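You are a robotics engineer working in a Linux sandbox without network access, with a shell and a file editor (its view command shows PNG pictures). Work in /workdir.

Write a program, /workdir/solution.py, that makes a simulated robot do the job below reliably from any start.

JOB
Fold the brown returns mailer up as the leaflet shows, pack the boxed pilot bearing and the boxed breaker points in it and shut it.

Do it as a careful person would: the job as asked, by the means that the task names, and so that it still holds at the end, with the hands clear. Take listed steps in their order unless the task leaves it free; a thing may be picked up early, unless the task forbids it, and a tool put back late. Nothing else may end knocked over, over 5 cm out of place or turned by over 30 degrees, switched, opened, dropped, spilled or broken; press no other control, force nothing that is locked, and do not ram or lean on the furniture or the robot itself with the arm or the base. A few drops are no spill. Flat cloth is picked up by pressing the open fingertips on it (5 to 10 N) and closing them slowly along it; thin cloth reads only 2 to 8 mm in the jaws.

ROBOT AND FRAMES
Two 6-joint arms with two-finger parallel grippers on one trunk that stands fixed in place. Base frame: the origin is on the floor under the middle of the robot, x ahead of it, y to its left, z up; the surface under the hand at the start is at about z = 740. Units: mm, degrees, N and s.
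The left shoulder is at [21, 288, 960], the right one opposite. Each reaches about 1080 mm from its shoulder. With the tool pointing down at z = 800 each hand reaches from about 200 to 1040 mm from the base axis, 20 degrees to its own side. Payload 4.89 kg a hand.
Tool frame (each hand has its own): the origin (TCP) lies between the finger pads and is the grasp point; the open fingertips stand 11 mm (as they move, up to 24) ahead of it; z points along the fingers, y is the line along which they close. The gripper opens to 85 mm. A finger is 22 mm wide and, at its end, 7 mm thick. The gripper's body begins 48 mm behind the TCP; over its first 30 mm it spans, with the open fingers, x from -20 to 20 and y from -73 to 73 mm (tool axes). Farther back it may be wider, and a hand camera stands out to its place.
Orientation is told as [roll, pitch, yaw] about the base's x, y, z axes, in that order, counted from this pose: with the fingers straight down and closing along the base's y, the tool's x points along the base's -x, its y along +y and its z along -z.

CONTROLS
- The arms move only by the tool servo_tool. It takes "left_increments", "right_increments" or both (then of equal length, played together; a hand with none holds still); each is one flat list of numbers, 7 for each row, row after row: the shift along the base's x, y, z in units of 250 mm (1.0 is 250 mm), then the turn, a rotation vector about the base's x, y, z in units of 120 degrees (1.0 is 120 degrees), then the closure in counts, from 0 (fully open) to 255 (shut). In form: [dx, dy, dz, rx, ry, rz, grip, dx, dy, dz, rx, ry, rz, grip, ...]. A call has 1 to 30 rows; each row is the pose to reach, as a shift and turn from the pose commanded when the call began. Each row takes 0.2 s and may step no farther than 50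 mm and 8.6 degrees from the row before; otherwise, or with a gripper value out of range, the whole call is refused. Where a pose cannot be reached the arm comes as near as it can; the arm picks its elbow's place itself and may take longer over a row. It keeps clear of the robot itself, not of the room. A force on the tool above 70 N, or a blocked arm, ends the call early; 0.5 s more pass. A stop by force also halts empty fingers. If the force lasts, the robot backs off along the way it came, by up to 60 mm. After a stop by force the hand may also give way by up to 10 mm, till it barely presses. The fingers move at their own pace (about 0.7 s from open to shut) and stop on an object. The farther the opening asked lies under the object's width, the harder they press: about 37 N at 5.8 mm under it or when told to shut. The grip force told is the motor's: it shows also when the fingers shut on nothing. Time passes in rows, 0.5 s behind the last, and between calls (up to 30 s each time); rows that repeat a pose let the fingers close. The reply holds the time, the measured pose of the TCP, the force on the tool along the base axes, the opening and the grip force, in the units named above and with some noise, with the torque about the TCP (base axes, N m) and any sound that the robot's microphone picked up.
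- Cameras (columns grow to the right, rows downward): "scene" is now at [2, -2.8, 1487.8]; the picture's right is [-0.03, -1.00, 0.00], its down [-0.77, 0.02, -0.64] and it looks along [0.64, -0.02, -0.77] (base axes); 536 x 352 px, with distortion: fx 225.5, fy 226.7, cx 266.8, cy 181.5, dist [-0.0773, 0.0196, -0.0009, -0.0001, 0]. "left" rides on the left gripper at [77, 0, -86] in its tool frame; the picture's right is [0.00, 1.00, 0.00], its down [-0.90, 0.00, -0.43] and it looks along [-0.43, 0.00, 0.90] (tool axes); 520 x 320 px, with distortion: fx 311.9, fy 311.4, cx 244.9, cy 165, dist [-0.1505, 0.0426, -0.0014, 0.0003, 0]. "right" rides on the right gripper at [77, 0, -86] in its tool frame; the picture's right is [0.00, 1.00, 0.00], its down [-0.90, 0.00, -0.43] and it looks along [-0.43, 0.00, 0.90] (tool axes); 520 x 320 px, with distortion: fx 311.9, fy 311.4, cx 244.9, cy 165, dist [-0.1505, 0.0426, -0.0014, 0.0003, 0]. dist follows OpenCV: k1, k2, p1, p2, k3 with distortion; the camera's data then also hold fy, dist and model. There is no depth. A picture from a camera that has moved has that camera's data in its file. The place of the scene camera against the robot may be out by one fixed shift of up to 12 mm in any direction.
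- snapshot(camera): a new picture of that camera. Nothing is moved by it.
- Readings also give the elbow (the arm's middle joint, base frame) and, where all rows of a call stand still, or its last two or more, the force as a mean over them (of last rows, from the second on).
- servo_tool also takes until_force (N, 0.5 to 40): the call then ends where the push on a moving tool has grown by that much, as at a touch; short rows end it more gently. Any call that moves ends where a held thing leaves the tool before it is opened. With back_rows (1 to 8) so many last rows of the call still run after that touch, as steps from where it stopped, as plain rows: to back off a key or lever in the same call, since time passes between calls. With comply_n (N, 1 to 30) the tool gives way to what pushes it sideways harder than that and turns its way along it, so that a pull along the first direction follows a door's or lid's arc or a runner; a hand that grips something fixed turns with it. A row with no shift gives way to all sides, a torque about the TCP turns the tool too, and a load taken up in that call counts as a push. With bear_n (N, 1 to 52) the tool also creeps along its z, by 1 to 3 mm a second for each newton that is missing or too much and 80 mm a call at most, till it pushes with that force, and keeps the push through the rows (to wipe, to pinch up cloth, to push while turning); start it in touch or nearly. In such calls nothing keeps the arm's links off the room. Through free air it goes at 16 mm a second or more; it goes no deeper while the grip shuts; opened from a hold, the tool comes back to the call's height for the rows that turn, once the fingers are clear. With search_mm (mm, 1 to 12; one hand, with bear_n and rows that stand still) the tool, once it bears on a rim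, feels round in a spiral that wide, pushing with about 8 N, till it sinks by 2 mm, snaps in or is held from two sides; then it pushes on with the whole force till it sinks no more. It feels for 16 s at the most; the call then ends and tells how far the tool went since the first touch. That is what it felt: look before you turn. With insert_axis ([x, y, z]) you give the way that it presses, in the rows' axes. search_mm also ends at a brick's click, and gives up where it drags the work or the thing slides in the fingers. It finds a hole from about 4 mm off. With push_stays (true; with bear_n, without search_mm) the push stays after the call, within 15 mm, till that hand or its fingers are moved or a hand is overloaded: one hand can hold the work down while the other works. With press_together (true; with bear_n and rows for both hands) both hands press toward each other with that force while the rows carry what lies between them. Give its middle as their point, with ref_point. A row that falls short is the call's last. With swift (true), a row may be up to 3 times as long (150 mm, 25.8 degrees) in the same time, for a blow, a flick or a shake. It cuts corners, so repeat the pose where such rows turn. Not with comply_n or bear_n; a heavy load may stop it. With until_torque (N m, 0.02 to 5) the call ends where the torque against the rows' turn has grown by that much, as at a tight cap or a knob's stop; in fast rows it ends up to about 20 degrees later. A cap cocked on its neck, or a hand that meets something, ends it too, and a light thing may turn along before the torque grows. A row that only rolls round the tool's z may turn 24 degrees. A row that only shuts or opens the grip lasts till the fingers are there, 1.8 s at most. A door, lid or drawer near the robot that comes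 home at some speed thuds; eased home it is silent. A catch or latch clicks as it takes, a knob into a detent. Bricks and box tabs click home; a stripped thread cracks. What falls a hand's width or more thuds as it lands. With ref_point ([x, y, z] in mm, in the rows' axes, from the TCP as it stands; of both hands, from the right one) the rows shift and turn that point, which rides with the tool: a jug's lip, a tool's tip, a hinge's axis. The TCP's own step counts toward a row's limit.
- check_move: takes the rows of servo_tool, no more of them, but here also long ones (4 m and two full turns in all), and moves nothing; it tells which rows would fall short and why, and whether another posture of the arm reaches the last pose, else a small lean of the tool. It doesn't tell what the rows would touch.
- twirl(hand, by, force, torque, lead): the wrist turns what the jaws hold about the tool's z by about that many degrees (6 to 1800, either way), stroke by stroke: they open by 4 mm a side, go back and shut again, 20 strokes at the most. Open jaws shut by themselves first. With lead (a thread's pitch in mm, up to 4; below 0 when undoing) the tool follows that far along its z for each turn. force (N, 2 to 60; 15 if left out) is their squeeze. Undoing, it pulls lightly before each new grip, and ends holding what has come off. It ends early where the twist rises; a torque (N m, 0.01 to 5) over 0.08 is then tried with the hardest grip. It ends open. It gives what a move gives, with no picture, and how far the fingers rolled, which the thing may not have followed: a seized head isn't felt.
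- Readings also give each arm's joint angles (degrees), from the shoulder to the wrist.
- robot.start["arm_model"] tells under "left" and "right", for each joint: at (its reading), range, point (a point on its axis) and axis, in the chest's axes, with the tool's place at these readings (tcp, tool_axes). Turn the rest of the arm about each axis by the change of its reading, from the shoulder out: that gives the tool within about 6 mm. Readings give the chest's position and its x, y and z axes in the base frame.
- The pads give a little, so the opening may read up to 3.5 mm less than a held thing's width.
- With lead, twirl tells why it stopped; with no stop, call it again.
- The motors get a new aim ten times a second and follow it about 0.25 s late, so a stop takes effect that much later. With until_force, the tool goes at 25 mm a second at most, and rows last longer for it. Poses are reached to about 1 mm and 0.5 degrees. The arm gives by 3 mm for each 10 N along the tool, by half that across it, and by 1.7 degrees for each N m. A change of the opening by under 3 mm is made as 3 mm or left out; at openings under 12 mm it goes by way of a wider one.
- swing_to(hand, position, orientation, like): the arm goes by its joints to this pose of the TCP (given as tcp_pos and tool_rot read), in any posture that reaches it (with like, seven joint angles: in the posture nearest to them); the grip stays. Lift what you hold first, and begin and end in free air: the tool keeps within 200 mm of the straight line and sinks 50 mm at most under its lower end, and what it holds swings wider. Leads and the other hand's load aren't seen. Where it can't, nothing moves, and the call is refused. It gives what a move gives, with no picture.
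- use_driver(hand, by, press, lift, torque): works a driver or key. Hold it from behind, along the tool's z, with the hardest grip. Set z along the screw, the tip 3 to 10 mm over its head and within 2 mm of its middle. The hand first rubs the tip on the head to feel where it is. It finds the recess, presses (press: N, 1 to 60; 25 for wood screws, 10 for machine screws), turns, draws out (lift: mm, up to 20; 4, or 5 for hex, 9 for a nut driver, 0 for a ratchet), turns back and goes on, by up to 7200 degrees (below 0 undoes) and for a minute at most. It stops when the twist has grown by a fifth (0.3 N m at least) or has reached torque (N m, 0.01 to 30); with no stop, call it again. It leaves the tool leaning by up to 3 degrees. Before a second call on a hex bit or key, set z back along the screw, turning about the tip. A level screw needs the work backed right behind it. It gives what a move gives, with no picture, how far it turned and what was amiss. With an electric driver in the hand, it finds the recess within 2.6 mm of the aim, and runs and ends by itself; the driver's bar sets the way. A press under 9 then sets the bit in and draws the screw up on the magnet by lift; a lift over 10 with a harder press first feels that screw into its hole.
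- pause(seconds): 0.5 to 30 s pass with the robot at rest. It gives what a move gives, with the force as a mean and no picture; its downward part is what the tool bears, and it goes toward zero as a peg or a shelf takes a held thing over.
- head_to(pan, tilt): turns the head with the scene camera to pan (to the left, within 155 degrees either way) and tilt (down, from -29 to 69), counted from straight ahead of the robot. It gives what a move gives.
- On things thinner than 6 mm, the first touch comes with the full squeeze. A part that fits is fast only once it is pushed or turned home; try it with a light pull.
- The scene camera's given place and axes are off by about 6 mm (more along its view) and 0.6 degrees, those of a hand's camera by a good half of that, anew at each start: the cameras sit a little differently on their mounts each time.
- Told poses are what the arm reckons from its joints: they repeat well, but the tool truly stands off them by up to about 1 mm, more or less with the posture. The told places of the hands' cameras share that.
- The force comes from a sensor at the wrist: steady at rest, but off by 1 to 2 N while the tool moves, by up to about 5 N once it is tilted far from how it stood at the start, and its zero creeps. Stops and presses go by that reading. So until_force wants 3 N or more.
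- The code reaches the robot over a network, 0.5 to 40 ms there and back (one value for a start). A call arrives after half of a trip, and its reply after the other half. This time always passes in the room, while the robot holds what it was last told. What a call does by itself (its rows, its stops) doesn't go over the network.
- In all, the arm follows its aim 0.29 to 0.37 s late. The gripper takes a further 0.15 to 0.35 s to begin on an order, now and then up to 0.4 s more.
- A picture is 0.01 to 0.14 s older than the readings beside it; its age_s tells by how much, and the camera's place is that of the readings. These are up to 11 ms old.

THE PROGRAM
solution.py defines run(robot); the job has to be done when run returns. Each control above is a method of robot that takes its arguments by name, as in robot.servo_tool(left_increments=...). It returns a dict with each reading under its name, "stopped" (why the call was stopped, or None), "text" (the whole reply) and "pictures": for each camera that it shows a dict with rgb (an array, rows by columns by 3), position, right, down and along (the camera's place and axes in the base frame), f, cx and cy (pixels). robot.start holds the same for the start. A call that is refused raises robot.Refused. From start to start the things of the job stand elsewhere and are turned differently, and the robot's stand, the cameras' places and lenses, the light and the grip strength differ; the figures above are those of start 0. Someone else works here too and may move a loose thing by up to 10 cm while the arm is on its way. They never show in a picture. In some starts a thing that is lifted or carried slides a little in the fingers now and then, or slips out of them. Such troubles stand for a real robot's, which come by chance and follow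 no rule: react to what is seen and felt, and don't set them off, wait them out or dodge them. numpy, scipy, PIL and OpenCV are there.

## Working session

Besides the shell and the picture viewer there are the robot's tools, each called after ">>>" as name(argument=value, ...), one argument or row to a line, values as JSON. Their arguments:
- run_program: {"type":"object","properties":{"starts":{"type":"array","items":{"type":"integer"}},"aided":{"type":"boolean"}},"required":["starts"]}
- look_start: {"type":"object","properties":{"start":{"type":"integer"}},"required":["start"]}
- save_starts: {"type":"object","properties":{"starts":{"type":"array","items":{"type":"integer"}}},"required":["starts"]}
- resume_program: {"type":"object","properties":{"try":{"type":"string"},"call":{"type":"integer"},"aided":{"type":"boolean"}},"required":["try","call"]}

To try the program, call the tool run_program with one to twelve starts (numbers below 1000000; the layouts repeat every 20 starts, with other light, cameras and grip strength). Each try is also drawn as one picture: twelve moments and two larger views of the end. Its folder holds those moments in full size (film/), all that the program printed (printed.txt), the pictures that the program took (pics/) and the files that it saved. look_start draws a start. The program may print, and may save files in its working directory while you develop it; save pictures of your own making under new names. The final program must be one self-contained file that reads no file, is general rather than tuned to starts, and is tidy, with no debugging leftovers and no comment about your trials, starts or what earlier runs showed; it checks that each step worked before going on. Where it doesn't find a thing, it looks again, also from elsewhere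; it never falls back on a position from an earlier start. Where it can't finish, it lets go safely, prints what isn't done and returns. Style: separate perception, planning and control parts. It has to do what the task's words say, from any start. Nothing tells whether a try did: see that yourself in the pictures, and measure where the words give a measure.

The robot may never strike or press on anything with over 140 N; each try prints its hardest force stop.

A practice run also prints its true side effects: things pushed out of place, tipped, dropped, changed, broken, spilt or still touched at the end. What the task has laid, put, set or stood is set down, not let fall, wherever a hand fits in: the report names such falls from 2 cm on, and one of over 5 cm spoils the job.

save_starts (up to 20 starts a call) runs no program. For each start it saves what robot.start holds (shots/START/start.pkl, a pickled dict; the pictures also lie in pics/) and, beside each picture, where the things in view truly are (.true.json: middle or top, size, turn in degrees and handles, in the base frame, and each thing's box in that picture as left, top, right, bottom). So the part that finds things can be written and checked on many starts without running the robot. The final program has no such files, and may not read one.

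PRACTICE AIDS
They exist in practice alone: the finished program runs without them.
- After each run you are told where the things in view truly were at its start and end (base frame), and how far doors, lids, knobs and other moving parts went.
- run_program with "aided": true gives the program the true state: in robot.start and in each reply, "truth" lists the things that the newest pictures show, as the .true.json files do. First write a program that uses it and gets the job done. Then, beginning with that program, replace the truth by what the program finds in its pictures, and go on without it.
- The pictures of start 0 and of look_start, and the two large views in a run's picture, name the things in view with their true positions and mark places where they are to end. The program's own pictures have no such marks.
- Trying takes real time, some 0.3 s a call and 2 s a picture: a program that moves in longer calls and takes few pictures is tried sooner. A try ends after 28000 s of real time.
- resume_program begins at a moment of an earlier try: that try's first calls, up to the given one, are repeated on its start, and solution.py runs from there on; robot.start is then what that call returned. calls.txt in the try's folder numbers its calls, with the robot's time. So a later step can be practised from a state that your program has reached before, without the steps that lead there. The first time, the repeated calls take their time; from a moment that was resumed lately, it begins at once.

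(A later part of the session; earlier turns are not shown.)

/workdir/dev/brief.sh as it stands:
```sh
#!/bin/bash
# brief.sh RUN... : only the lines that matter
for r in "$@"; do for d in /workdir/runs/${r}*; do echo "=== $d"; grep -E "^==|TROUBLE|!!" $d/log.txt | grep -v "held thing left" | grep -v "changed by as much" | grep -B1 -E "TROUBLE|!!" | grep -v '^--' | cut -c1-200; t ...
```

>>> run_program(
  starts=[101,102,103,104,105,106],
  aided=true,
)

```text
start 101: the program crashed; ended at 0 s after 0 calls; force stops 0; side effects: none; picture: runs/053_start101/film.png
truly, at the start (base frame, mm): brown returns mailer middle [582.0, 0.0, 741.0], turned -61.0 degrees; boxed pilot bearing middle [547.0, 309.0, 749.0], turned 120.0 degrees; brown returns mailer inside top [586.0, 2.0, 743.0], turned -61.0 degrees; boxed breaker points middle [640.0, -365.0, 749.0], turned -54.0 degrees; brown returns mailer left lid wing middle [676.0, 168.0, 741.0], turned to 0.0 degrees (shut 90.0, open 0.0); brown returns mailer right front ear middle [564.0, -134.0, 741.0], turned to -0.0 degrees (shut 90.0, open 0.0); brown returns mailer left back ear middle [601.0, 134.0, 741.0], turned to 0.0 degrees (shut 90.0, open 0.0); brown returns mailer right wall top middle [658.0, -135.0, 741.0], turned to -0.0 degrees (shut 90.0, open 0.0); brown returns mailer right inner wall middle [675.0, -165.0, 741.0], turned to -0.0 degrees (shut 90.0, open 0.0); brown returns mailer right outer wall middle [641.0, -105.0, 741.0], turned to -0.0 degrees (shut 90.0, open 0.0); brown returns mailer lid middle [726.0, 81.0, 741.0], turned to -0.0 degrees (shut 90.0, open 0.0); brown returns mailer front wall middle [510.0, -41.0, 741.0], turned to 0.0 degrees (shut 90.0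, open 0.0); brown returns mailer tuck flap middle [793.0, 119.0, 741.0], turned to -0.0 degrees (shut 90.0, open 0.0); brown returns mailer left wall top middle [506.0, 135.0, 741.0], turned to -0.0 degrees (shut 90.0, open 0.0); brown returns mailer left inner wall middle [490.0, 165.0, 741.0], turned to -0.0 degrees (shut 90.0, open 0.0); brown returns mailer left outer wall middle [523.0, 105.0, 741.0], turned to -0.0 degrees (shut 90.0, open 0.0)
truly, at the end (base frame, mm): brown returns mailer middle [582.0, 0.0, 741.0], turned -61.0 degrees; boxed pilot bearing middle [547.0, 309.0, 749.0], turned 120.0 degrees; brown returns mailer inside top [586.0, 2.0, 743.0], turned -61.0 degrees; boxed breaker points middle [640.0, -365.0, 749.0], turned -54.0 degrees; brown returns mailer left lid wing middle [676.0, 168.0, 741.0], turned to 0.0 degrees (shut 90.0, open 0.0); brown returns mailer right front ear middle [564.0, -134.0, 741.0], turned to -0.0 degrees (shut 90.0, open 0.0); brown returns mailer left back ear middle [601.0, 134.0, 741.0], turned to 0.0 degrees (shut 90.0, open 0.0); brown returns mailer right wall top middle [658.0, -135.0, 741.0], turned to -0.0 degrees (shut 90.0, open 0.0); brown returns mailer right inner wall middle [675.0, -165.0, 741.0], turned to -0.0 degrees (shut 90.0, open 0.0); brown returns mailer right outer wall middle [641.0, -105.0, 741.0], turned to -0.0 degrees (shut 90.0, open 0.0); brown returns mailer lid middle [726.0, 81.0, 741.0], turned to -0.0 degrees (shut 90.0, open 0.0); brown returns mailer front wall middle [510.0, -41.0, 741.0], turned to 0.0 degrees (shut 90.0, open 0.0); brown returns mailer tuck flap middle [793.0, 119.0, 741.0], turned to -0.0 degrees (shut 90.0, open 0.0); brown returns mailer left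 wall top middle [506.0, 135.0, 741.0], turned to -0.0 degrees (shut 90.0, open 0.0); brown returns mailer left inner wall middle [490.0, 165.0, 741.0], turned to -0.0 degrees (shut 90.0, open 0.0); brown returns mailer left outer wall middle [523.0, 105.0, 741.0], turned to -0.0 degrees (shut 90.0, open 0.0)
truly, parts that move: brown returns mailer left lid wing turns from 90 (shut) to 0 (open) degrees: 0 at the start, 0 to 0 on the way, 0 at the end; brown returns mailer right front ear turns from 90 (shut) to 0 (open) degrees: -0 at the start, -0 to -0 on the way, -0 at the end; brown returns mailer left back ear turns from 90 (shut) to 0 (open) degrees: 0 at the start, 0 to 0 on the way, 0 at the end; brown returns mailer right wall top turns from 90 (shut) to 0 (open) degrees: -0 at the start, -0 to -0 on the way, -0 at the end; brown returns mailer right inner wall turns from 90 (shut) to 0 (open) degrees: -0 at the start, -0 to -0 on the way, -0 at the end; brown returns mailer right outer wall turns from 90 (shut) to 0 (open) degrees: -0 at the start, -0 to -0 on the way, -0 at the end; brown returns mailer lid turns from 90 (shut) to 0 (open) degrees: -0 at the start, -0 to -0 on the way, -0 at the end; brown returns mailer front wall turns from 90 (shut) to 0 (open) degrees: 0 at the start, 0 to 0 on the way, 0 at the end
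Traceback (most recent call last):
  File "solution.py", line 1635, in run
    Job(robot).run()
    ~~~~~~~~~~~~~~^^
  File "solution.py", line 1161, in run
    if checkpoint(self, index, name): continue  # dev
       ~~~~~~~~~~^^^^^^^^^^^^^^^^^^^
  File "solution.py", line 1690, in checkpoint
    log('== %d %s (call %d)' % (index, name, CALLS[0]))
    ~~~^^^^^^^^^^^^^^^^^^^^^^^^^^^^^^^^^^^^^^^^^^^^^^^^
  File "solution.py", line 1640, in log
    with open('log.txt', 'a') as f: print(*a, file=f)
                                    ~~~~~^^^^^^^^^^^^
TypeError: _pr() got an unexpected keyword argument 'file'

start 102: the program crashed; ended at 0 s after 0 calls; force stops 0; side effects: none; picture: runs/053_start102/film.png
truly, at the start (base frame, mm): brown returns mailer middle [512.0, -37.0, 741.0], turned -109.0 degrees; boxed pilot bearing middle [618.0, 335.0, 749.0], turned 164.0 degrees; brown returns mailer inside top [515.0, -38.0, 743.0], turned -109.0 degrees; boxed breaker points middle [566.0, -342.0, 749.0], turned -112.0 degrees; brown returns mailer left inner wall middle [573.0, 142.0, 741.0], turned to -0.0 degrees (shut 90.0, open 0.0); brown returns mailer left wall top middle [562.0, 110.0, 741.0], turned to -0.0 degrees (shut 90.0, open 0.0); brown returns mailer left outer wall middle [550.0, 77.0, 741.0], turned to -0.0 degrees (shut 90.0, open 0.0); brown returns mailer left front ear middle [469.0, 91.0, 741.0], turned to -0.0 degrees (shut 90.0, open 0.0); brown returns mailer left back ear middle [624.0, 39.0, 741.0], turned to 0.0 degrees (shut 90.0, open 0.0); brown returns mailer right lid wing middle [635.0, -185.0, 741.0], turned to 0.0 degrees (shut 90.0, open 0.0); brown returns mailer left lid wing middle [700.0,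 5.0, 741.0], turned to 0.0 degrees (shut 90.0, open 0.0); brown returns mailer right back ear middle [554.0, -165.0, 741.0], turned to 0.0 degrees (shut 90.0, open 0.0); brown returns mailer tuck flap middle [741.0, -115.0, 741.0], turned to -0.0 degrees (shut 90.0, open 0.0); brown returns mailer front wall middle [433.0, -10.0, 741.0], turned to 0.0 degrees (shut 90.0, open 0.0); brown returns mailer right inner wall middle [451.0, -215.0, 741.0], turned to -0.0 degrees (shut 90.0, open 0.0); brown returns mailer back wall middle [590.0, -64.0, 741.0], turned to -0.0 degrees (shut 90.0, open 0.0)
truly, at the end (base frame, mm): brown returns mailer middle [512.0, -37.0, 741.0], turned -109.0 degrees; boxed pilot bearing middle [618.0, 335.0, 749.0], turned 164.0 degrees; brown returns mailer inside top [515.0, -38.0, 743.0], turned -109.0 degrees; boxed breaker points middle [566.0, -342.0, 749.0], turned -112.0 degrees; brown returns mailer left inner wall middle [573.0, 142.0, 741.0], turned to -0.0 degrees (shut 90.0, open 0.0); brown returns mailer left wall top middle [562.0, 110.0, 741.0], turned to -0.0 degrees (shut 90.0, open 0.0); brown returns mailer left outer wall middle [550.0, 77.0, 741.0], turned to -0.0 degrees (shut 90.0, open 0.0); brown returns mailer left front ear middle [469.0, 91.0, 741.0], turned to -0.0 degrees (shut 90.0, open 0.0); brown returns mailer left back ear middle [624.0, 39.0, 741.0], turned to 0.0 degrees (shut 90.0, open 0.0); brown returns mailer right lid wing middle [635.0, -185.0, 741.0], turned to 0.0 degrees (shut 90.0, open 0.0); brown returns mailer left lid wing middle [700.0, 5.0, 741.0], turned to 0.0 degrees (shut 90.0, open 0.0); brown returns mailer right back ear middle [554.0, -165.0, 741.0], turned to 0.0 degrees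 (shut 90.0, open 0.0); brown returns mailer tuck flap middle [741.0, -115.0, 741.0], turned to -0.0 degrees (shut 90.0, open 0.0); brown returns mailer front wall middle [433.0, -10.0, 741.0], turned to 0.0 degrees (shut 90.0, open 0.0); brown returns mailer right inner wall middle [451.0, -215.0, 741.0], turned to -0.0 degrees (shut 90.0, open 0.0); brown returns mailer back wall middle [590.0, -64.0, 741.0], turned to -0.0 degrees (shut 90.0, open 0.0)
truly, parts that move: brown returns mailer left inner wall turns from 90 (shut) to 0 (open) degrees: -0 at the start, -0 to -0 on the way, -0 at the end; brown returns mailer left wall top turns from 90 (shut) to 0 (open) degrees: -0 at the start, -0 to -0 on the way, -0 at the end; brown returns mailer left outer wall turns from 90 (shut) to 0 (open) degrees: -0 at the start, -0 to -0 on the way, -0 at the end; brown returns mailer left front ear turns from 90 (shut) to 0 (open) degrees: -0 at the start, -0 to -0 on the way, -0 at the end; brown returns mailer left back ear turns from 90 (shut) to 0 (open) degrees: 0 at the start, 0 to 0 on the way, 0 at the end; brown returns mailer right lid wing turns from 90 (shut) to 0 (open) degrees: 0 at the start, 0 to 0 on the way, 0 at the end; brown returns mailer left lid wing turns from 90 (shut) to 0 (open) degrees: 0 at the start, 0 to 0 on the way, 0 at the end; brown returns mailer right back ear turns from 90 (shut) to 0 (open) degrees: 0 at the start, 0 to 0 on the way, 0 at the end
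Traceback (most recent call last):
  File "solution.py", line 1635, in run
    Job(robot).run()
    ~~~~~~~~~~~~~~^^
  File "solution.py", line 1161, in run
    if checkpoint(self, index, name): continue  # dev
       ~~~~~~~~~~^^^^^^^^^^^^^^^^^^^
  File "solution.py", line 1690, in checkpoint
    log('== %d %s (call %d)' % (index, name, CALLS[0]))
    ~~~^^^^^^^^^^^^^^^^^^^^^^^^^^^^^^^^^^^^^^^^^^^^^^^^
  File "solution.py", line 1640, in log
    with open('log.txt', 'a') as f: print(*a, file=f)
                                    ~~~~~^^^^^^^^^^^^
TypeError: _pr() got an unexpected keyword argument 'file'

start 103: the program crashed; ended at 0 s after 0 calls; force stops 0; side effects: none; picture: runs/053_start103/film.png
truly, at the start (base frame, mm): brown returns mailer middle [626.0, 154.0, 741.0], turned -73.0 degrees; boxed pilot bearing middle [664.0, 433.0, 749.0], turned -121.0 degrees; brown returns mailer inside top [630.0, 155.0, 743.0], turned -73.0 degrees; boxed breaker points middle [645.0, -235.0, 749.0], turned 106.0 degrees; brown returns mailer left inner wall middle [571.0, 334.0, 741.0], turned to -0.0 degrees (shut 90.0, open 0.0); brown returns mailer left wall top middle [581.0, 302.0, 741.0], turned to -0.0 degrees (shut 90.0, open 0.0); brown returns mailer left outer wall middle [591.0, 269.0, 741.0], turned to -0.0 degrees (shut 90.0, open 0.0); brown returns mailer left front ear middle [517.0, 233.0, 741.0], turned to -0.0 degrees (shut 90.0, open 0.0); brown returns mailer left back ear middle [673.0, 281.0, 741.0], turned to 0.0 degrees (shut 90.0, open 0.0); brown returns mailer left lid wing middle [754.0, 298.0, 741.0], turned to 0.0 degrees (shut 90.0, open 0.0); brown returns mailer front wall middle [547.0, 130.0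, 741.0], turned to 0.0 degrees (shut 90.0, open 0.0); brown returns mailer back wall middle [706.0, 178.0, 741.0], turned to -0.0 degrees (shut 90.0, open 0.0); brown returns mailer right front ear middle [579.0, 27.0, 741.0], turned to -0.0 degrees (shut 90.0, open 0.0); brown returns mailer right inner wall middle [681.0, -27.0, 741.0], turned to -0.0 degrees (shut 90.0, open 0.0); brown returns mailer lid middle [783.0, 202.0, 741.0], turned to -0.0 degrees (shut 90.0, open 0.0); brown returns mailer right wall top middle [671.0, 6.0, 741.0], turned to -0.0 degrees (shut 90.0, open 0.0)
truly, at the end (base frame, mm): brown returns mailer middle [626.0, 154.0, 741.0], turned -73.0 degrees; boxed pilot bearing middle [664.0, 433.0, 749.0], turned -121.0 degrees; brown returns mailer inside top [630.0, 155.0, 743.0], turned -73.0 degrees; boxed breaker points middle [645.0, -235.0, 749.0], turned 106.0 degrees; brown returns mailer left inner wall middle [571.0, 334.0, 741.0], turned to -0.0 degrees (shut 90.0, open 0.0); brown returns mailer left wall top middle [581.0, 302.0, 741.0], turned to -0.0 degrees (shut 90.0, open 0.0); brown returns mailer left outer wall middle [591.0, 269.0, 741.0], turned to -0.0 degrees (shut 90.0, open 0.0); brown returns mailer left front ear middle [517.0, 233.0, 741.0], turned to -0.0 degrees (shut 90.0, open 0.0); brown returns mailer left back ear middle [673.0, 281.0, 741.0], turned to 0.0 degrees (shut 90.0, open 0.0); brown returns mailer left lid wing middle [754.0, 298.0, 741.0], turned to 0.0 degrees (shut 90.0, open 0.0); brown returns mailer front wall middle [547.0, 130.0, 741.0], turned to 0.0 degrees (shut 90.0, open 0.0); brown returns mailer back wall middle [706.0, 178.0, 741.0], turned to -0.0 degrees (shut 90.0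, open 0.0); brown returns mailer right front ear middle [579.0, 27.0, 741.0], turned to -0.0 degrees (shut 90.0, open 0.0); brown returns mailer right inner wall middle [681.0, -27.0, 741.0], turned to -0.0 degrees (shut 90.0, open 0.0); brown returns mailer lid middle [783.0, 202.0, 741.0], turned to -0.0 degrees (shut 90.0, open 0.0); brown returns mailer right wall top middle [671.0, 6.0, 741.0], turned to -0.0 degrees (shut 90.0, open 0.0)
truly, parts that move: brown returns mailer left inner wall turns from 90 (shut) to 0 (open) degrees: -0 at the start, -0 to -0 on the way, -0 at the end; brown returns mailer left wall top turns from 90 (shut) to 0 (open) degrees: -0 at the start, -0 to -0 on the way, -0 at the end; brown returns mailer left outer wall turns from 90 (shut) to 0 (open) degrees: -0 at the start, -0 to -0 on the way, -0 at the end; brown returns mailer left front ear turns from 90 (shut) to 0 (open) degrees: -0 at the start, -0 to -0 on the way, -0 at the end; brown returns mailer left back ear turns from 90 (shut) to 0 (open) degrees: 0 at the start, 0 to 0 on the way, 0 at the end; brown returns mailer left lid wing turns from 90 (shut) to 0 (open) degrees: 0 at the start, 0 to 0 on the way, 0 at the end; brown returns mailer front wall turns from 90 (shut) to 0 (open) degrees: 0 at the start, 0 to 0 on the way, 0 at the end; brown returns mailer back wall turns from 90 (shut) to 0 (open) degrees: -0 at the start, -0 to -0 on the way, -0 at the end
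Traceback (most recent call last):
  File "solution.py", line 1635, in run
    Job(robot).run()
    ~~~~~~~~~~~~~~^^
  File "solution.py", line 1161, in run
    if checkpoint(self, index, name): continue  # dev
       ~~~~~~~~~~^^^^^^^^^^^^^^^^^^^
  File "solution.py", line 1690, in checkpoint
    log('== %d %s (call %d)' % (index, name, CALLS[0]))
    ~~~^^^^^^^^^^^^^^^^^^^^^^^^^^^^^^^^^^^^^^^^^^^^^^^^
  File "solution.py", line 1640, in log
    with open('log.txt', 'a') as f: print(*a, file=f)
                                    ~~~~~^^^^^^^^^^^^
TypeError: _pr() got an unexpected keyword argument 'file'

start 104: the program crashed; ended at 0 s after 0 calls; force stops 0; side effects: none; picture: runs/053_start104/film.png
truly, at the start (base frame, mm): brown returns mailer middle [509.0, 32.0, 741.0], turned -74.0 degrees; boxed pilot bearing middle [605.0, 362.0, 749.0], turned 39.0 degrees; brown returns mailer inside top [513.0, 33.0, 743.0], turned -74.0 degrees; boxed breaker points middle [637.0, -256.0, 749.0], turned 147.0 degrees; brown returns mailer left back ear middle [558.0, 158.0, 741.0], turned to 0.0 degrees (shut 90.0, open 0.0); brown returns mailer right inner wall middle [562.0, -150.0, 741.0], turned to -0.0 degrees (shut 90.0, open 0.0); brown returns mailer left inner wall middle [457.0, 213.0, 741.0], turned to -0.0 degrees (shut 90.0, open 0.0); brown returns mailer left lid wing middle [639.0, 174.0, 741.0], turned to 0.0 degrees (shut 90.0, open 0.0); brown returns mailer left wall top middle [466.0, 181.0, 741.0], turned to -0.0 degrees (shut 90.0, open 0.0); brown returns mailer left outer wall middle [476.0, 147.0, 741.0], turned to -0.0 degrees (shut 90.0, open 0.0); brown returns mailer right wall top middle [552.0, -117.0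, 741.0], turned to -0.0 degrees (shut 90.0, open 0.0); brown returns mailer right outer wall middle [542.0, -83.0, 741.0], turned to -0.0 degrees (shut 90.0, open 0.0); brown returns mailer right front ear middle [461.0, -94.0, 741.0], turned to -0.0 degrees (shut 90.0, open 0.0); brown returns mailer back wall middle [589.0, 55.0, 741.0], turned to -0.0 degrees (shut 90.0, open 0.0); brown returns mailer lid middle [667.0, 78.0, 741.0], turned to -0.0 degrees (shut 90.0, open 0.0); brown returns mailer right back ear middle [617.0, -49.0, 741.0], turned to 0.0 degrees (shut 90.0, open 0.0)
truly, at the end (base frame, mm): brown returns mailer middle [509.0, 32.0, 741.0], turned -74.0 degrees; boxed pilot bearing middle [605.0, 362.0, 749.0], turned 39.0 degrees; brown returns mailer inside top [513.0, 33.0, 743.0], turned -74.0 degrees; boxed breaker points middle [637.0, -256.0, 749.0], turned 147.0 degrees; brown returns mailer left back ear middle [558.0, 158.0, 741.0], turned to 0.0 degrees (shut 90.0, open 0.0); brown returns mailer right inner wall middle [562.0, -150.0, 741.0], turned to -0.0 degrees (shut 90.0, open 0.0); brown returns mailer left inner wall middle [457.0, 213.0, 741.0], turned to -0.0 degrees (shut 90.0, open 0.0); brown returns mailer left lid wing middle [639.0, 174.0, 741.0], turned to 0.0 degrees (shut 90.0, open 0.0); brown returns mailer left wall top middle [466.0, 181.0, 741.0], turned to -0.0 degrees (shut 90.0, open 0.0); brown returns mailer left outer wall middle [476.0, 147.0, 741.0], turned to -0.0 degrees (shut 90.0, open 0.0); brown returns mailer right wall top middle [552.0, -117.0, 741.0], turned to -0.0 degrees (shut 90.0, open 0.0); brown returns mailer right outer wall middle [542.0, -83.0, 741.0], turned to -0.0 degrees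 (shut 90.0, open 0.0); brown returns mailer right front ear middle [461.0, -94.0, 741.0], turned to -0.0 degrees (shut 90.0, open 0.0); brown returns mailer back wall middle [589.0, 55.0, 741.0], turned to -0.0 degrees (shut 90.0, open 0.0); brown returns mailer lid middle [667.0, 78.0, 741.0], turned to -0.0 degrees (shut 90.0, open 0.0); brown returns mailer right back ear middle [617.0, -49.0, 741.0], turned to 0.0 degrees (shut 90.0, open 0.0)
truly, parts that move: brown returns mailer left back ear turns from 90 (shut) to 0 (open) degrees: 0 at the start, 0 to 0 on the way, 0 at the end; brown returns mailer right inner wall turns from 90 (shut) to 0 (open) degrees: -0 at the start, -0 to -0 on the way, -0 at the end; brown returns mailer left inner wall turns from 90 (shut) to 0 (open) degrees: -0 at the start, -0 to -0 on the way, -0 at the end; brown returns mailer left lid wing turns from 90 (shut) to 0 (open) degrees: 0 at the start, 0 to 0 on the way, 0 at the end; brown returns mailer left wall top turns from 90 (shut) to 0 (open) degrees: -0 at the start, -0 to -0 on the way, -0 at the end; brown returns mailer left outer wall turns from 90 (shut) to 0 (open) degrees: -0 at the start, -0 to -0 on the way, -0 at the end; brown returns mailer right wall top turns from 90 (shut) to 0 (open) degrees: -0 at the start, -0 to -0 on the way, -0 at the end; brown returns mailer right outer wall turns from 90 (shut) to 0 (open) degrees: -0 at the start, -0 to -0 on the way, -0 at the end
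Traceback (most recent call last):
  File "solution.py", line 1635, in run
    Job(robot).run()
    ~~~~~~~~~~~~~~^^
  File "solution.py", line 1161, in run
    if checkpoint(self, index, name): continue  # dev
       ~~~~~~~~~~^^^^^^^^^^^^^^^^^^^
  File "solution.py", line 1690, in checkpoint
    log('== %d %s (call %d)' % (index, name, CALLS[0]))
    ~~~^^^^^^^^^^^^^^^^^^^^^^^^^^^^^^^^^^^^^^^^^^^^^^^^
  File "solution.py", line 1640, in log
    with open('log.txt', 'a') as f: print(*a, file=f)
                                    ~~~~~^^^^^^^^^^^^
TypeError: _pr() got an unexpected keyword argument 'file'

start 105: the program crashed; ended at 0 s after 0 calls; force stops 0; side effects: none; picture: runs/053_start105/film.png
truly, at the start (base frame, mm): brown returns mailer middle [611.0, -100.0, 741.0], turned -122.0 degrees; boxed pilot bearing middle [640.0, 268.0, 749.0], turned -99.0 degrees; brown returns mailer inside top [615.0, -102.0, 743.0], turned -122.0 degrees; boxed breaker points middle [733.0, -344.0, 749.0], turned -56.0 degrees; brown returns mailer right inner wall middle [512.0, -261.0, 741.0], turned to -0.0 degrees (shut 90.0, open 0.0); brown returns mailer right wall top middle [530.0, -232.0, 741.0], turned to -0.0 degrees (shut 90.0, open 0.0); brown returns mailer right outer wall middle [548.0, -202.0, 741.0], turned to -0.0 degrees (shut 90.0, open 0.0); brown returns mailer right back ear middle [624.0, -234.0, 741.0], turned to 0.0 degrees (shut 90.0, open 0.0); brown returns mailer left inner wall middle [711.0, 60.0, 741.0], turned to -0.0 degrees (shut 90.0, open 0.0); brown returns mailer right front ear middle [485.0, -149.0, 741.0], turned to -0.0 degrees (shut 90.0, open 0.0); brown returns mailer left wall top middle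 [693.0, 32.0, 741.0], turned to -0.0 degrees (shut 90.0, open 0.0); brown returns mailer left front ear middle [599.0, 34.0, 741.0], turned to -0.0 degrees (shut 90.0, open 0.0); brown returns mailer right lid wing middle [698.0, -272.0, 741.0], turned to 0.0 degrees (shut 90.0, open 0.0); brown returns mailer left outer wall middle [675.0, 2.0, 741.0], turned to -0.0 degrees (shut 90.0, open 0.0); brown returns mailer back wall middle [682.0, -144.0, 741.0], turned to -0.0 degrees (shut 90.0, open 0.0); brown returns mailer left back ear middle [737.0, -52.0, 741.0], turned to 0.0 degrees (shut 90.0, open 0.0)
truly, at the end (base frame, mm): brown returns mailer middle [611.0, -100.0, 741.0], turned -122.0 degrees; boxed pilot bearing middle [640.0, 268.0, 749.0], turned -99.0 degrees; brown returns mailer inside top [615.0, -102.0, 743.0], turned -122.0 degrees; boxed breaker points middle [733.0, -344.0, 749.0], turned -56.0 degrees; brown returns mailer right inner wall middle [512.0, -261.0, 741.0], turned to -0.0 degrees (shut 90.0, open 0.0); brown returns mailer right wall top middle [530.0, -232.0, 741.0], turned to -0.0 degrees (shut 90.0, open 0.0); brown returns mailer right outer wall middle [548.0, -202.0, 741.0], turned to -0.0 degrees (shut 90.0, open 0.0); brown returns mailer right back ear middle [624.0, -234.0, 741.0], turned to 0.0 degrees (shut 90.0, open 0.0); brown returns mailer left inner wall middle [711.0, 60.0, 741.0], turned to -0.0 degrees (shut 90.0, open 0.0); brown returns mailer right front ear middle [485.0, -149.0, 741.0], turned to -0.0 degrees (shut 90.0, open 0.0); brown returns mailer left wall top middle [693.0, 32.0, 741.0], turned to -0.0 degrees (shut 90.0, open 0.0); brown returns mailer left front ear middle [599.0, 34.0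, 741.0], turned to -0.0 degrees (shut 90.0, open 0.0); brown returns mailer right lid wing middle [698.0, -272.0, 741.0], turned to 0.0 degrees (shut 90.0, open 0.0); brown returns mailer left outer wall middle [675.0, 2.0, 741.0], turned to -0.0 degrees (shut 90.0, open 0.0); brown returns mailer back wall middle [682.0, -144.0, 741.0], turned to -0.0 degrees (shut 90.0, open 0.0); brown returns mailer left back ear middle [737.0, -52.0, 741.0], turned to 0.0 degrees (shut 90.0, open 0.0)
truly, parts that move: brown returns mailer right inner wall turns from 90 (shut) to 0 (open) degrees: -0 at the start, -0 to -0 on the way, -0 at the end; brown returns mailer right wall top turns from 90 (shut) to 0 (open) degrees: -0 at the start, -0 to -0 on the way, -0 at the end; brown returns mailer right outer wall turns from 90 (shut) to 0 (open) degrees: -0 at the start, -0 to -0 on the way, -0 at the end; brown returns mailer right back ear turns from 90 (shut) to 0 (open) degrees: 0 at the start, 0 to 0 on the way, 0 at the end; brown returns mailer left inner wall turns from 90 (shut) to 0 (open) degrees: -0 at the start, -0 to -0 on the way, -0 at the end; brown returns mailer right front ear turns from 90 (shut) to 0 (open) degrees: -0 at the start, -0 to -0 on the way, -0 at the end; brown returns mailer left wall top turns from 90 (shut) to 0 (open) degrees: -0 at the start, -0 to -0 on the way, -0 at the end; brown returns mailer left front ear turns from 90 (shut) to 0 (open) degrees: -0 at the start, -0 to -0 on the way, -0 at the end
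Traceback (most recent call last):
  File "solution.py", line 1635, in run
    Job(robot).run()
    ~~~~~~~~~~~~~~^^
  File "solution.py", line 1161, in run
    if checkpoint(self, index, name): continue  # dev
       ~~~~~~~~~~^^^^^^^^^^^^^^^^^^^
  File "solution.py", line 1690, in checkpoint
    log('== %d %s (call %d)' % (index, name, CALLS[0]))
    ~~~^^^^^^^^^^^^^^^^^^^^^^^^^^^^^^^^^^^^^^^^^^^^^^^^
  File "solution.py", line 1640, in log
    with open('log.txt', 'a') as f: print(*a, file=f)
                                    ~~~~~^^^^^^^^^^^^
TypeError: _pr() got an unexpected keyword argument 'file'

start 106: the program crashed; ended at 0 s after 0 calls; force stops 0; side effects: none; picture: runs/053_start106/film.png
truly, at the start (base frame, mm): brown returns mailer middle [539.0, 37.0, 741.0], turned -76.0 degrees; boxed pilot bearing middle [644.0, 334.0, 749.0], turned -14.0 degrees; brown returns mailer inside top [543.0, 38.0, 743.0], turned -76.0 degrees; boxed breaker points middle [631.0, -385.0, 749.0], turned 153.0 degrees; brown returns mailer right inner wall middle [584.0, -146.0, 741.0], turned to -0.0 degrees (shut 90.0, open 0.0); brown returns mailer right wall top middle [576.0, -113.0, 741.0], turned to -0.0 degrees (shut 90.0, open 0.0); brown returns mailer right outer wall middle [568.0, -79.0, 741.0], turned to -0.0 degrees (shut 90.0, open 0.0); brown returns mailer right front ear middle [486.0, -87.0, 741.0], turned to -0.0 degrees (shut 90.0, open 0.0); brown returns mailer left inner wall middle [494.0, 221.0, 741.0], turned to -0.0 degrees (shut 90.0, open 0.0); brown returns mailer left wall top middle [502.0, 188.0, 741.0], turned to -0.0 degrees (shut 90.0, open 0.0); brown returns mailer left outer wall middle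 [511.0, 154.0, 741.0], turned to -0.0 degrees (shut 90.0, open 0.0); brown returns mailer left back ear middle [593.0, 161.0, 741.0], turned to 0.0 degrees (shut 90.0, open 0.0); brown returns mailer right back ear middle [644.0, -48.0, 741.0], turned to 0.0 degrees (shut 90.0, open 0.0); brown returns mailer left front ear middle [435.0, 122.0, 741.0], turned to -0.0 degrees (shut 90.0, open 0.0); brown returns mailer front wall middle [459.0, 18.0, 741.0], turned to 0.0 degrees (shut 90.0, open 0.0); brown returns mailer left lid wing middle [675.0, 174.0, 741.0], turned to 0.0 degrees (shut 90.0, open 0.0)
truly, at the end (base frame, mm): brown returns mailer middle [539.0, 37.0, 741.0], turned -76.0 degrees; boxed pilot bearing middle [644.0, 334.0, 749.0], turned -14.0 degrees; brown returns mailer inside top [543.0, 38.0, 743.0], turned -76.0 degrees; boxed breaker points middle [631.0, -385.0, 749.0], turned 153.0 degrees; brown returns mailer right inner wall middle [584.0, -146.0, 741.0], turned to -0.0 degrees (shut 90.0, open 0.0); brown returns mailer right wall top middle [576.0, -113.0, 741.0], turned to -0.0 degrees (shut 90.0, open 0.0); brown returns mailer right outer wall middle [568.0, -79.0, 741.0], turned to -0.0 degrees (shut 90.0, open 0.0); brown returns mailer right front ear middle [486.0, -87.0, 741.0], turned to -0.0 degrees (shut 90.0, open 0.0); brown returns mailer left inner wall middle [494.0, 221.0, 741.0], turned to -0.0 degrees (shut 90.0, open 0.0); brown returns mailer left wall top middle [502.0, 188.0, 741.0], turned to -0.0 degrees (shut 90.0, open 0.0); brown returns mailer left outer wall middle [511.0, 154.0, 741.0], turned to -0.0 degrees (shut 90.0, open 0.0); brown returns mailer left back ear middle [593.0, 161.0, 741.0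], turned to 0.0 degrees (shut 90.0, open 0.0); brown returns mailer right back ear middle [644.0, -48.0, 741.0], turned to 0.0 degrees (shut 90.0, open 0.0); brown returns mailer left front ear middle [435.0, 122.0, 741.0], turned to -0.0 degrees (shut 90.0, open 0.0); brown returns mailer front wall middle [459.0, 18.0, 741.0], turned to 0.0 degrees (shut 90.0, open 0.0); brown returns mailer left lid wing middle [675.0, 174.0, 741.0], turned to 0.0 degrees (shut 90.0, open 0.0)
truly, parts that move: brown returns mailer right inner wall turns from 90 (shut) to 0 (open) degrees: -0 at the start, -0 to -0 on the way, -0 at the end; brown returns mailer right wall top turns from 90 (shut) to 0 (open) degrees: -0 at the start, -0 to -0 on the way, -0 at the end; brown returns mailer right outer wall turns from 90 (shut) to 0 (open) degrees: -0 at the start, -0 to -0 on the way, -0 at the end; brown returns mailer right front ear turns from 90 (shut) to 0 (open) degrees: -0 at the start, -0 to -0 on the way, -0 at the end; brown returns mailer left inner wall turns from 90 (shut) to 0 (open) degrees: -0 at the start, -0 to -0 on the way, -0 at the end; brown returns mailer left wall top turns from 90 (shut) to 0 (open) degrees: -0 at the start, -0 to -0 on the way, -0 at the end; brown returns mailer left outer wall turns from 90 (shut) to 0 (open) degrees: -0 at the start, -0 to -0 on the way, -0 at the end; brown returns mailer left back ear turns from 90 (shut) to 0 (open) degrees: 0 at the start, 0 to 0 on the way, 0 at the end
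Traceback (most recent call last):
  File "solution.py", line 1635, in run
    Job(robot).run()
    ~~~~~~~~~~~~~~^^
  File "solution.py", line 1161, in run
    if checkpoint(self, index, name): continue  # dev
       ~~~~~~~~~~^^^^^^^^^^^^^^^^^^^
  File "solution.py", line 1690, in checkpoint
    log('== %d %s (call %d)' % (index, name, CALLS[0]))
    ~~~^^^^^^^^^^^^^^^^^^^^^^^^^^^^^^^^^^^^^^^^^^^^^^^^
  File "solution.py", line 1640, in log
    with open('log.txt', 'a') as f: print(*a, file=f)
                                    ~~~~~^^^^^^^^^^^^
TypeError: _pr() got an unexpected keyword argument 'file'
```

```bash
cd /workdir; dev/brief.sh 053
```

```text
=== /workdir/runs/053_start101
=== /workdir/runs/053_start102
=== /workdir/runs/053_start103
=== /workdir/runs/053_start104
=== /workdir/runs/053_start105
=== /workdir/runs/053_start106
```

```bash
cd /workdir && cat dev/devlib.py && cat dev/build.py && cat dev/brief.sh && wc -l src/*.py
```

```text
import pickle, base64
def log(*a):
    with open('log.txt', 'a') as f: print(*a, file=f)
TN = {'inner wall': 'inner', 'wall top': 'top', 'outer wall': 'outer', 'lid wing': 'wing', 'front wall': 'front', 'back wall': 'back', 'tuck flap': 'tuck', 'brown returns mailer ': ''}
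TRUE = {}; SHOWN = {}; RESUME = None; STOP = 99; CALLS = [0]; NOW = {}; SHOT = []
def absorb(r):
    NOW.clear(); NOW['t'] = r.get('time_s', 0)
    for t in r.get('truth') or []:
        n = t['name']
        if 'now' in t:
            for a, b in TN.items(): n = n.replace(a, b)
            TRUE[n] = t['now']
        elif 'centre' in t: TRUE['@' + n] = t
class Counted:
    def __init__(s, r): s.r = r; s.start = r.start; s.Refused = r.Refused; absorb(r.start)
    def __getattr__(s, k):
        def call(**a):
            CALLS[0] += 1; out = getattr(s.r, k)(**a); absorb(out)
            if k == 'snapshot': SHOT.append((a['camera'], out))
            return out
        return call
def sh(n): return n.replace('left ', 'L').replace('right ', 'R').replace('front ear', 'fe').replace('back ear', 'be')
def st(J, tag):
    L = J.hands.reading; t = TRUE.get('@brown returns mailer')
    ch = {k: v for k, v in sorted(TRUE.items()) if k[0] != '@' and abs(v - SHOWN.get(k, 0)) >= 2.5}; SHOWN.update(ch)
    f = lambda h: '%s%s w%.1f' % (h[0].upper(), str(np.round(L[h + '_wrist_force']).astype(int).tolist()).replace(' ', ''), L[h + '_grip_width'])
    log('  %-9s t%.0f' % (tag, L['time_s']), f('left'), f('right'), *['%s=%.0f' % (sh(k), v) for k, v in ch.items()], '| %.0f %.0f %.0f y%.0f t%.0f' % (*t['centre'], t['yaw'] + 90, t['tilt']) if t else '')
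def seen(J, pictures):
    m = J.mailer; t = TRUE.get('@brown returns mailer'); f = m.frame; SEEN = globals().setdefault('SEEN', [0]); SEEN[0] += 1
    e = 'err %+.1f %+.1f %+.1f' % (*(f.origin - t['centre'])[:2], wrap(f.yaw - t['yaw'] - 90)) if t else ''
    log('  seen%d t%.0f %.0f %.0f y%.1f' % (SEEN[0], NOW['t'], *f.origin[:2], f.yaw), e, *['%s=%.0f/%.0f' % (sh(k), m.angle(k), TRUE.get(k, 0)) for k in sorted(J.springy)])
    pickle.dump({'mailer': (f.origin, f.yaw, m.angles), 'springy': J.springy, 'mounts': J.eyes.mounts, 'tint': J.eyes.table_tint, 'true': TRUE, 'shots': [(c, r['pictures'][c]) for c, r in SHOT[-len(pictures):]], 'tools': {h: flat(J.hands.measured(h)) for h in SIDES}}, open('seen%02d.pkl' % SEEN[0], 'wb'))
def seen_part(part, box, picture):
    t = TRUE.get('@' + part.name); f = box.frame
    log('  %s by %s %.0f %.0f y%.0f' % (part.colour, picture.camera, *f.origin[:2], f.yaw), box.size if box.size != part.stances[0] else '', 'err %+.1f %+.1f %+.0f' % (*(f.origin - t['centre'])[:2], wrap(f.yaw - t['yaw'], 90 if part is BEARING else 180)) if t else '')
def flat(o):
    if hasattr(o, '__dataclass_fields__'): return ('@', type(o).__name__, {k: flat(getattr(o, k)) for k in o.__dataclass_fields__})
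    if isinstance(o, dict): return ('@', 'dict', [(flat(k), flat(v)) for k, v in o.items()])
    return o
def full(o):
    if isinstance(o, tuple) and len(o) == 3 and isinstance(o[0], str) and o[0] == '@':
        if o[1] == 'dict': return {full(k): full(v) for k, v in o[2]}
        o = globals()[o[1]](**{k: full(v) for k, v in o[2].items()})
        return next(p for p in PARTS if p == o) if isinstance(o, Part) else o
    return o
def checkpoint(J, index, name):
    if RESUME:
        S = pickle.loads(base64.b64decode(RESUME))
        if index < S['index']: return True
        if index == S['index']:
            vars(J).update(full(S['job'])); J.hands.pose = full(S['pose']); J.hands.aim = dict(J.hands.pose); J.eyes.mounts.update(S['mounts']); J.eyes.table_tint = S['tint']; J.eyes.table = J.table; CALLS[0] = S['calls']
    if index >= STOP: return True
    log('== %d %s (call %d)' % (index, name, CALLS[0]))
    pickle.dump({'index': index, 'calls': CALLS[0], 'job': flat({k: v for k, v in vars(J).items() if k not in ('hands', 'eyes')}), 'pose': flat(J.hands.pose), 'mounts': J.eyes.mounts, 'tint': J.eyes.table_tint}, open('state%02d.pkl' % index, 'wb'))
def heard(r):
    if r.get('heard'): log('  ** t=%.1f' % r['time_s'], r['heard'])

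def _pr(*a): log('PRINT', *a); __import__('builtins').print(*a)
print = _pr
import sys, glob, re, base64, pickle
# usage: build.py final | build.py dev [stop=K] [resume=RUN:K] [extra.py]
mode = sys.argv[1]; out = []
for f in sorted(glob.glob('/workdir/src/*.py')):
    t = ''.join(l for l in open(f) if not re.match(r'from [a-z]_\w+ import', l))
    if mode == 'final': t = ''.join(l for l in t.splitlines(True) if not l.rstrip().endswith('# dev'))
    out.append(t.strip('\n') + '\n')
if mode != 'final':
    out.append(open('/workdir/dev/devlib.py').read())
    for a in sys.argv[2:]:
        if a.startswith('stop='): out.append('STOP = %s\n' % a[5:])
        elif a.startswith('resume='):
            r, k = a[7:].split(':'); d = glob.glob('/workdir/runs/%s' % (r if '_' in r else r + '_*'))[0]; b = open('%s/state%02d.pkl' % (d, int(k)), 'rb').read()
            out.append('RESUME = %r\nEyes.__init__ = lambda s, r, h: vars(s).update(robot=r, hands=h, mounts={})\n' % base64.b64encode(b)); print(d, 'call', pickle.loads(b)['calls'])
        else: out.append(open(a).read())
open('/workdir/solution.py', 'w').write('\n\n'.join(out))
compile(open('/workdir/solution.py').read(), 'solution.py', 'exec')
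#!/bin/bash
# brief.sh RUN... : only the lines that matter
for r in "$@"; do for d in /workdir/runs/${r}*; do echo "=== $d"; grep -E "^==|TROUBLE|!!" $d/log.txt | grep -v "held thing left" | grep -v "changed by as much" | grep -B1 -E "TROUBLE|!!" | grep -v '^--' | cut -c1-200; tail -1 $d/log.txt | cut -c1-150; done; done
  278 src/a_geom.py
  359 src/b_see.py
  355 src/c_plan.py
  121 src/d_control.py
  518 src/e_job.py
 1631 total
```

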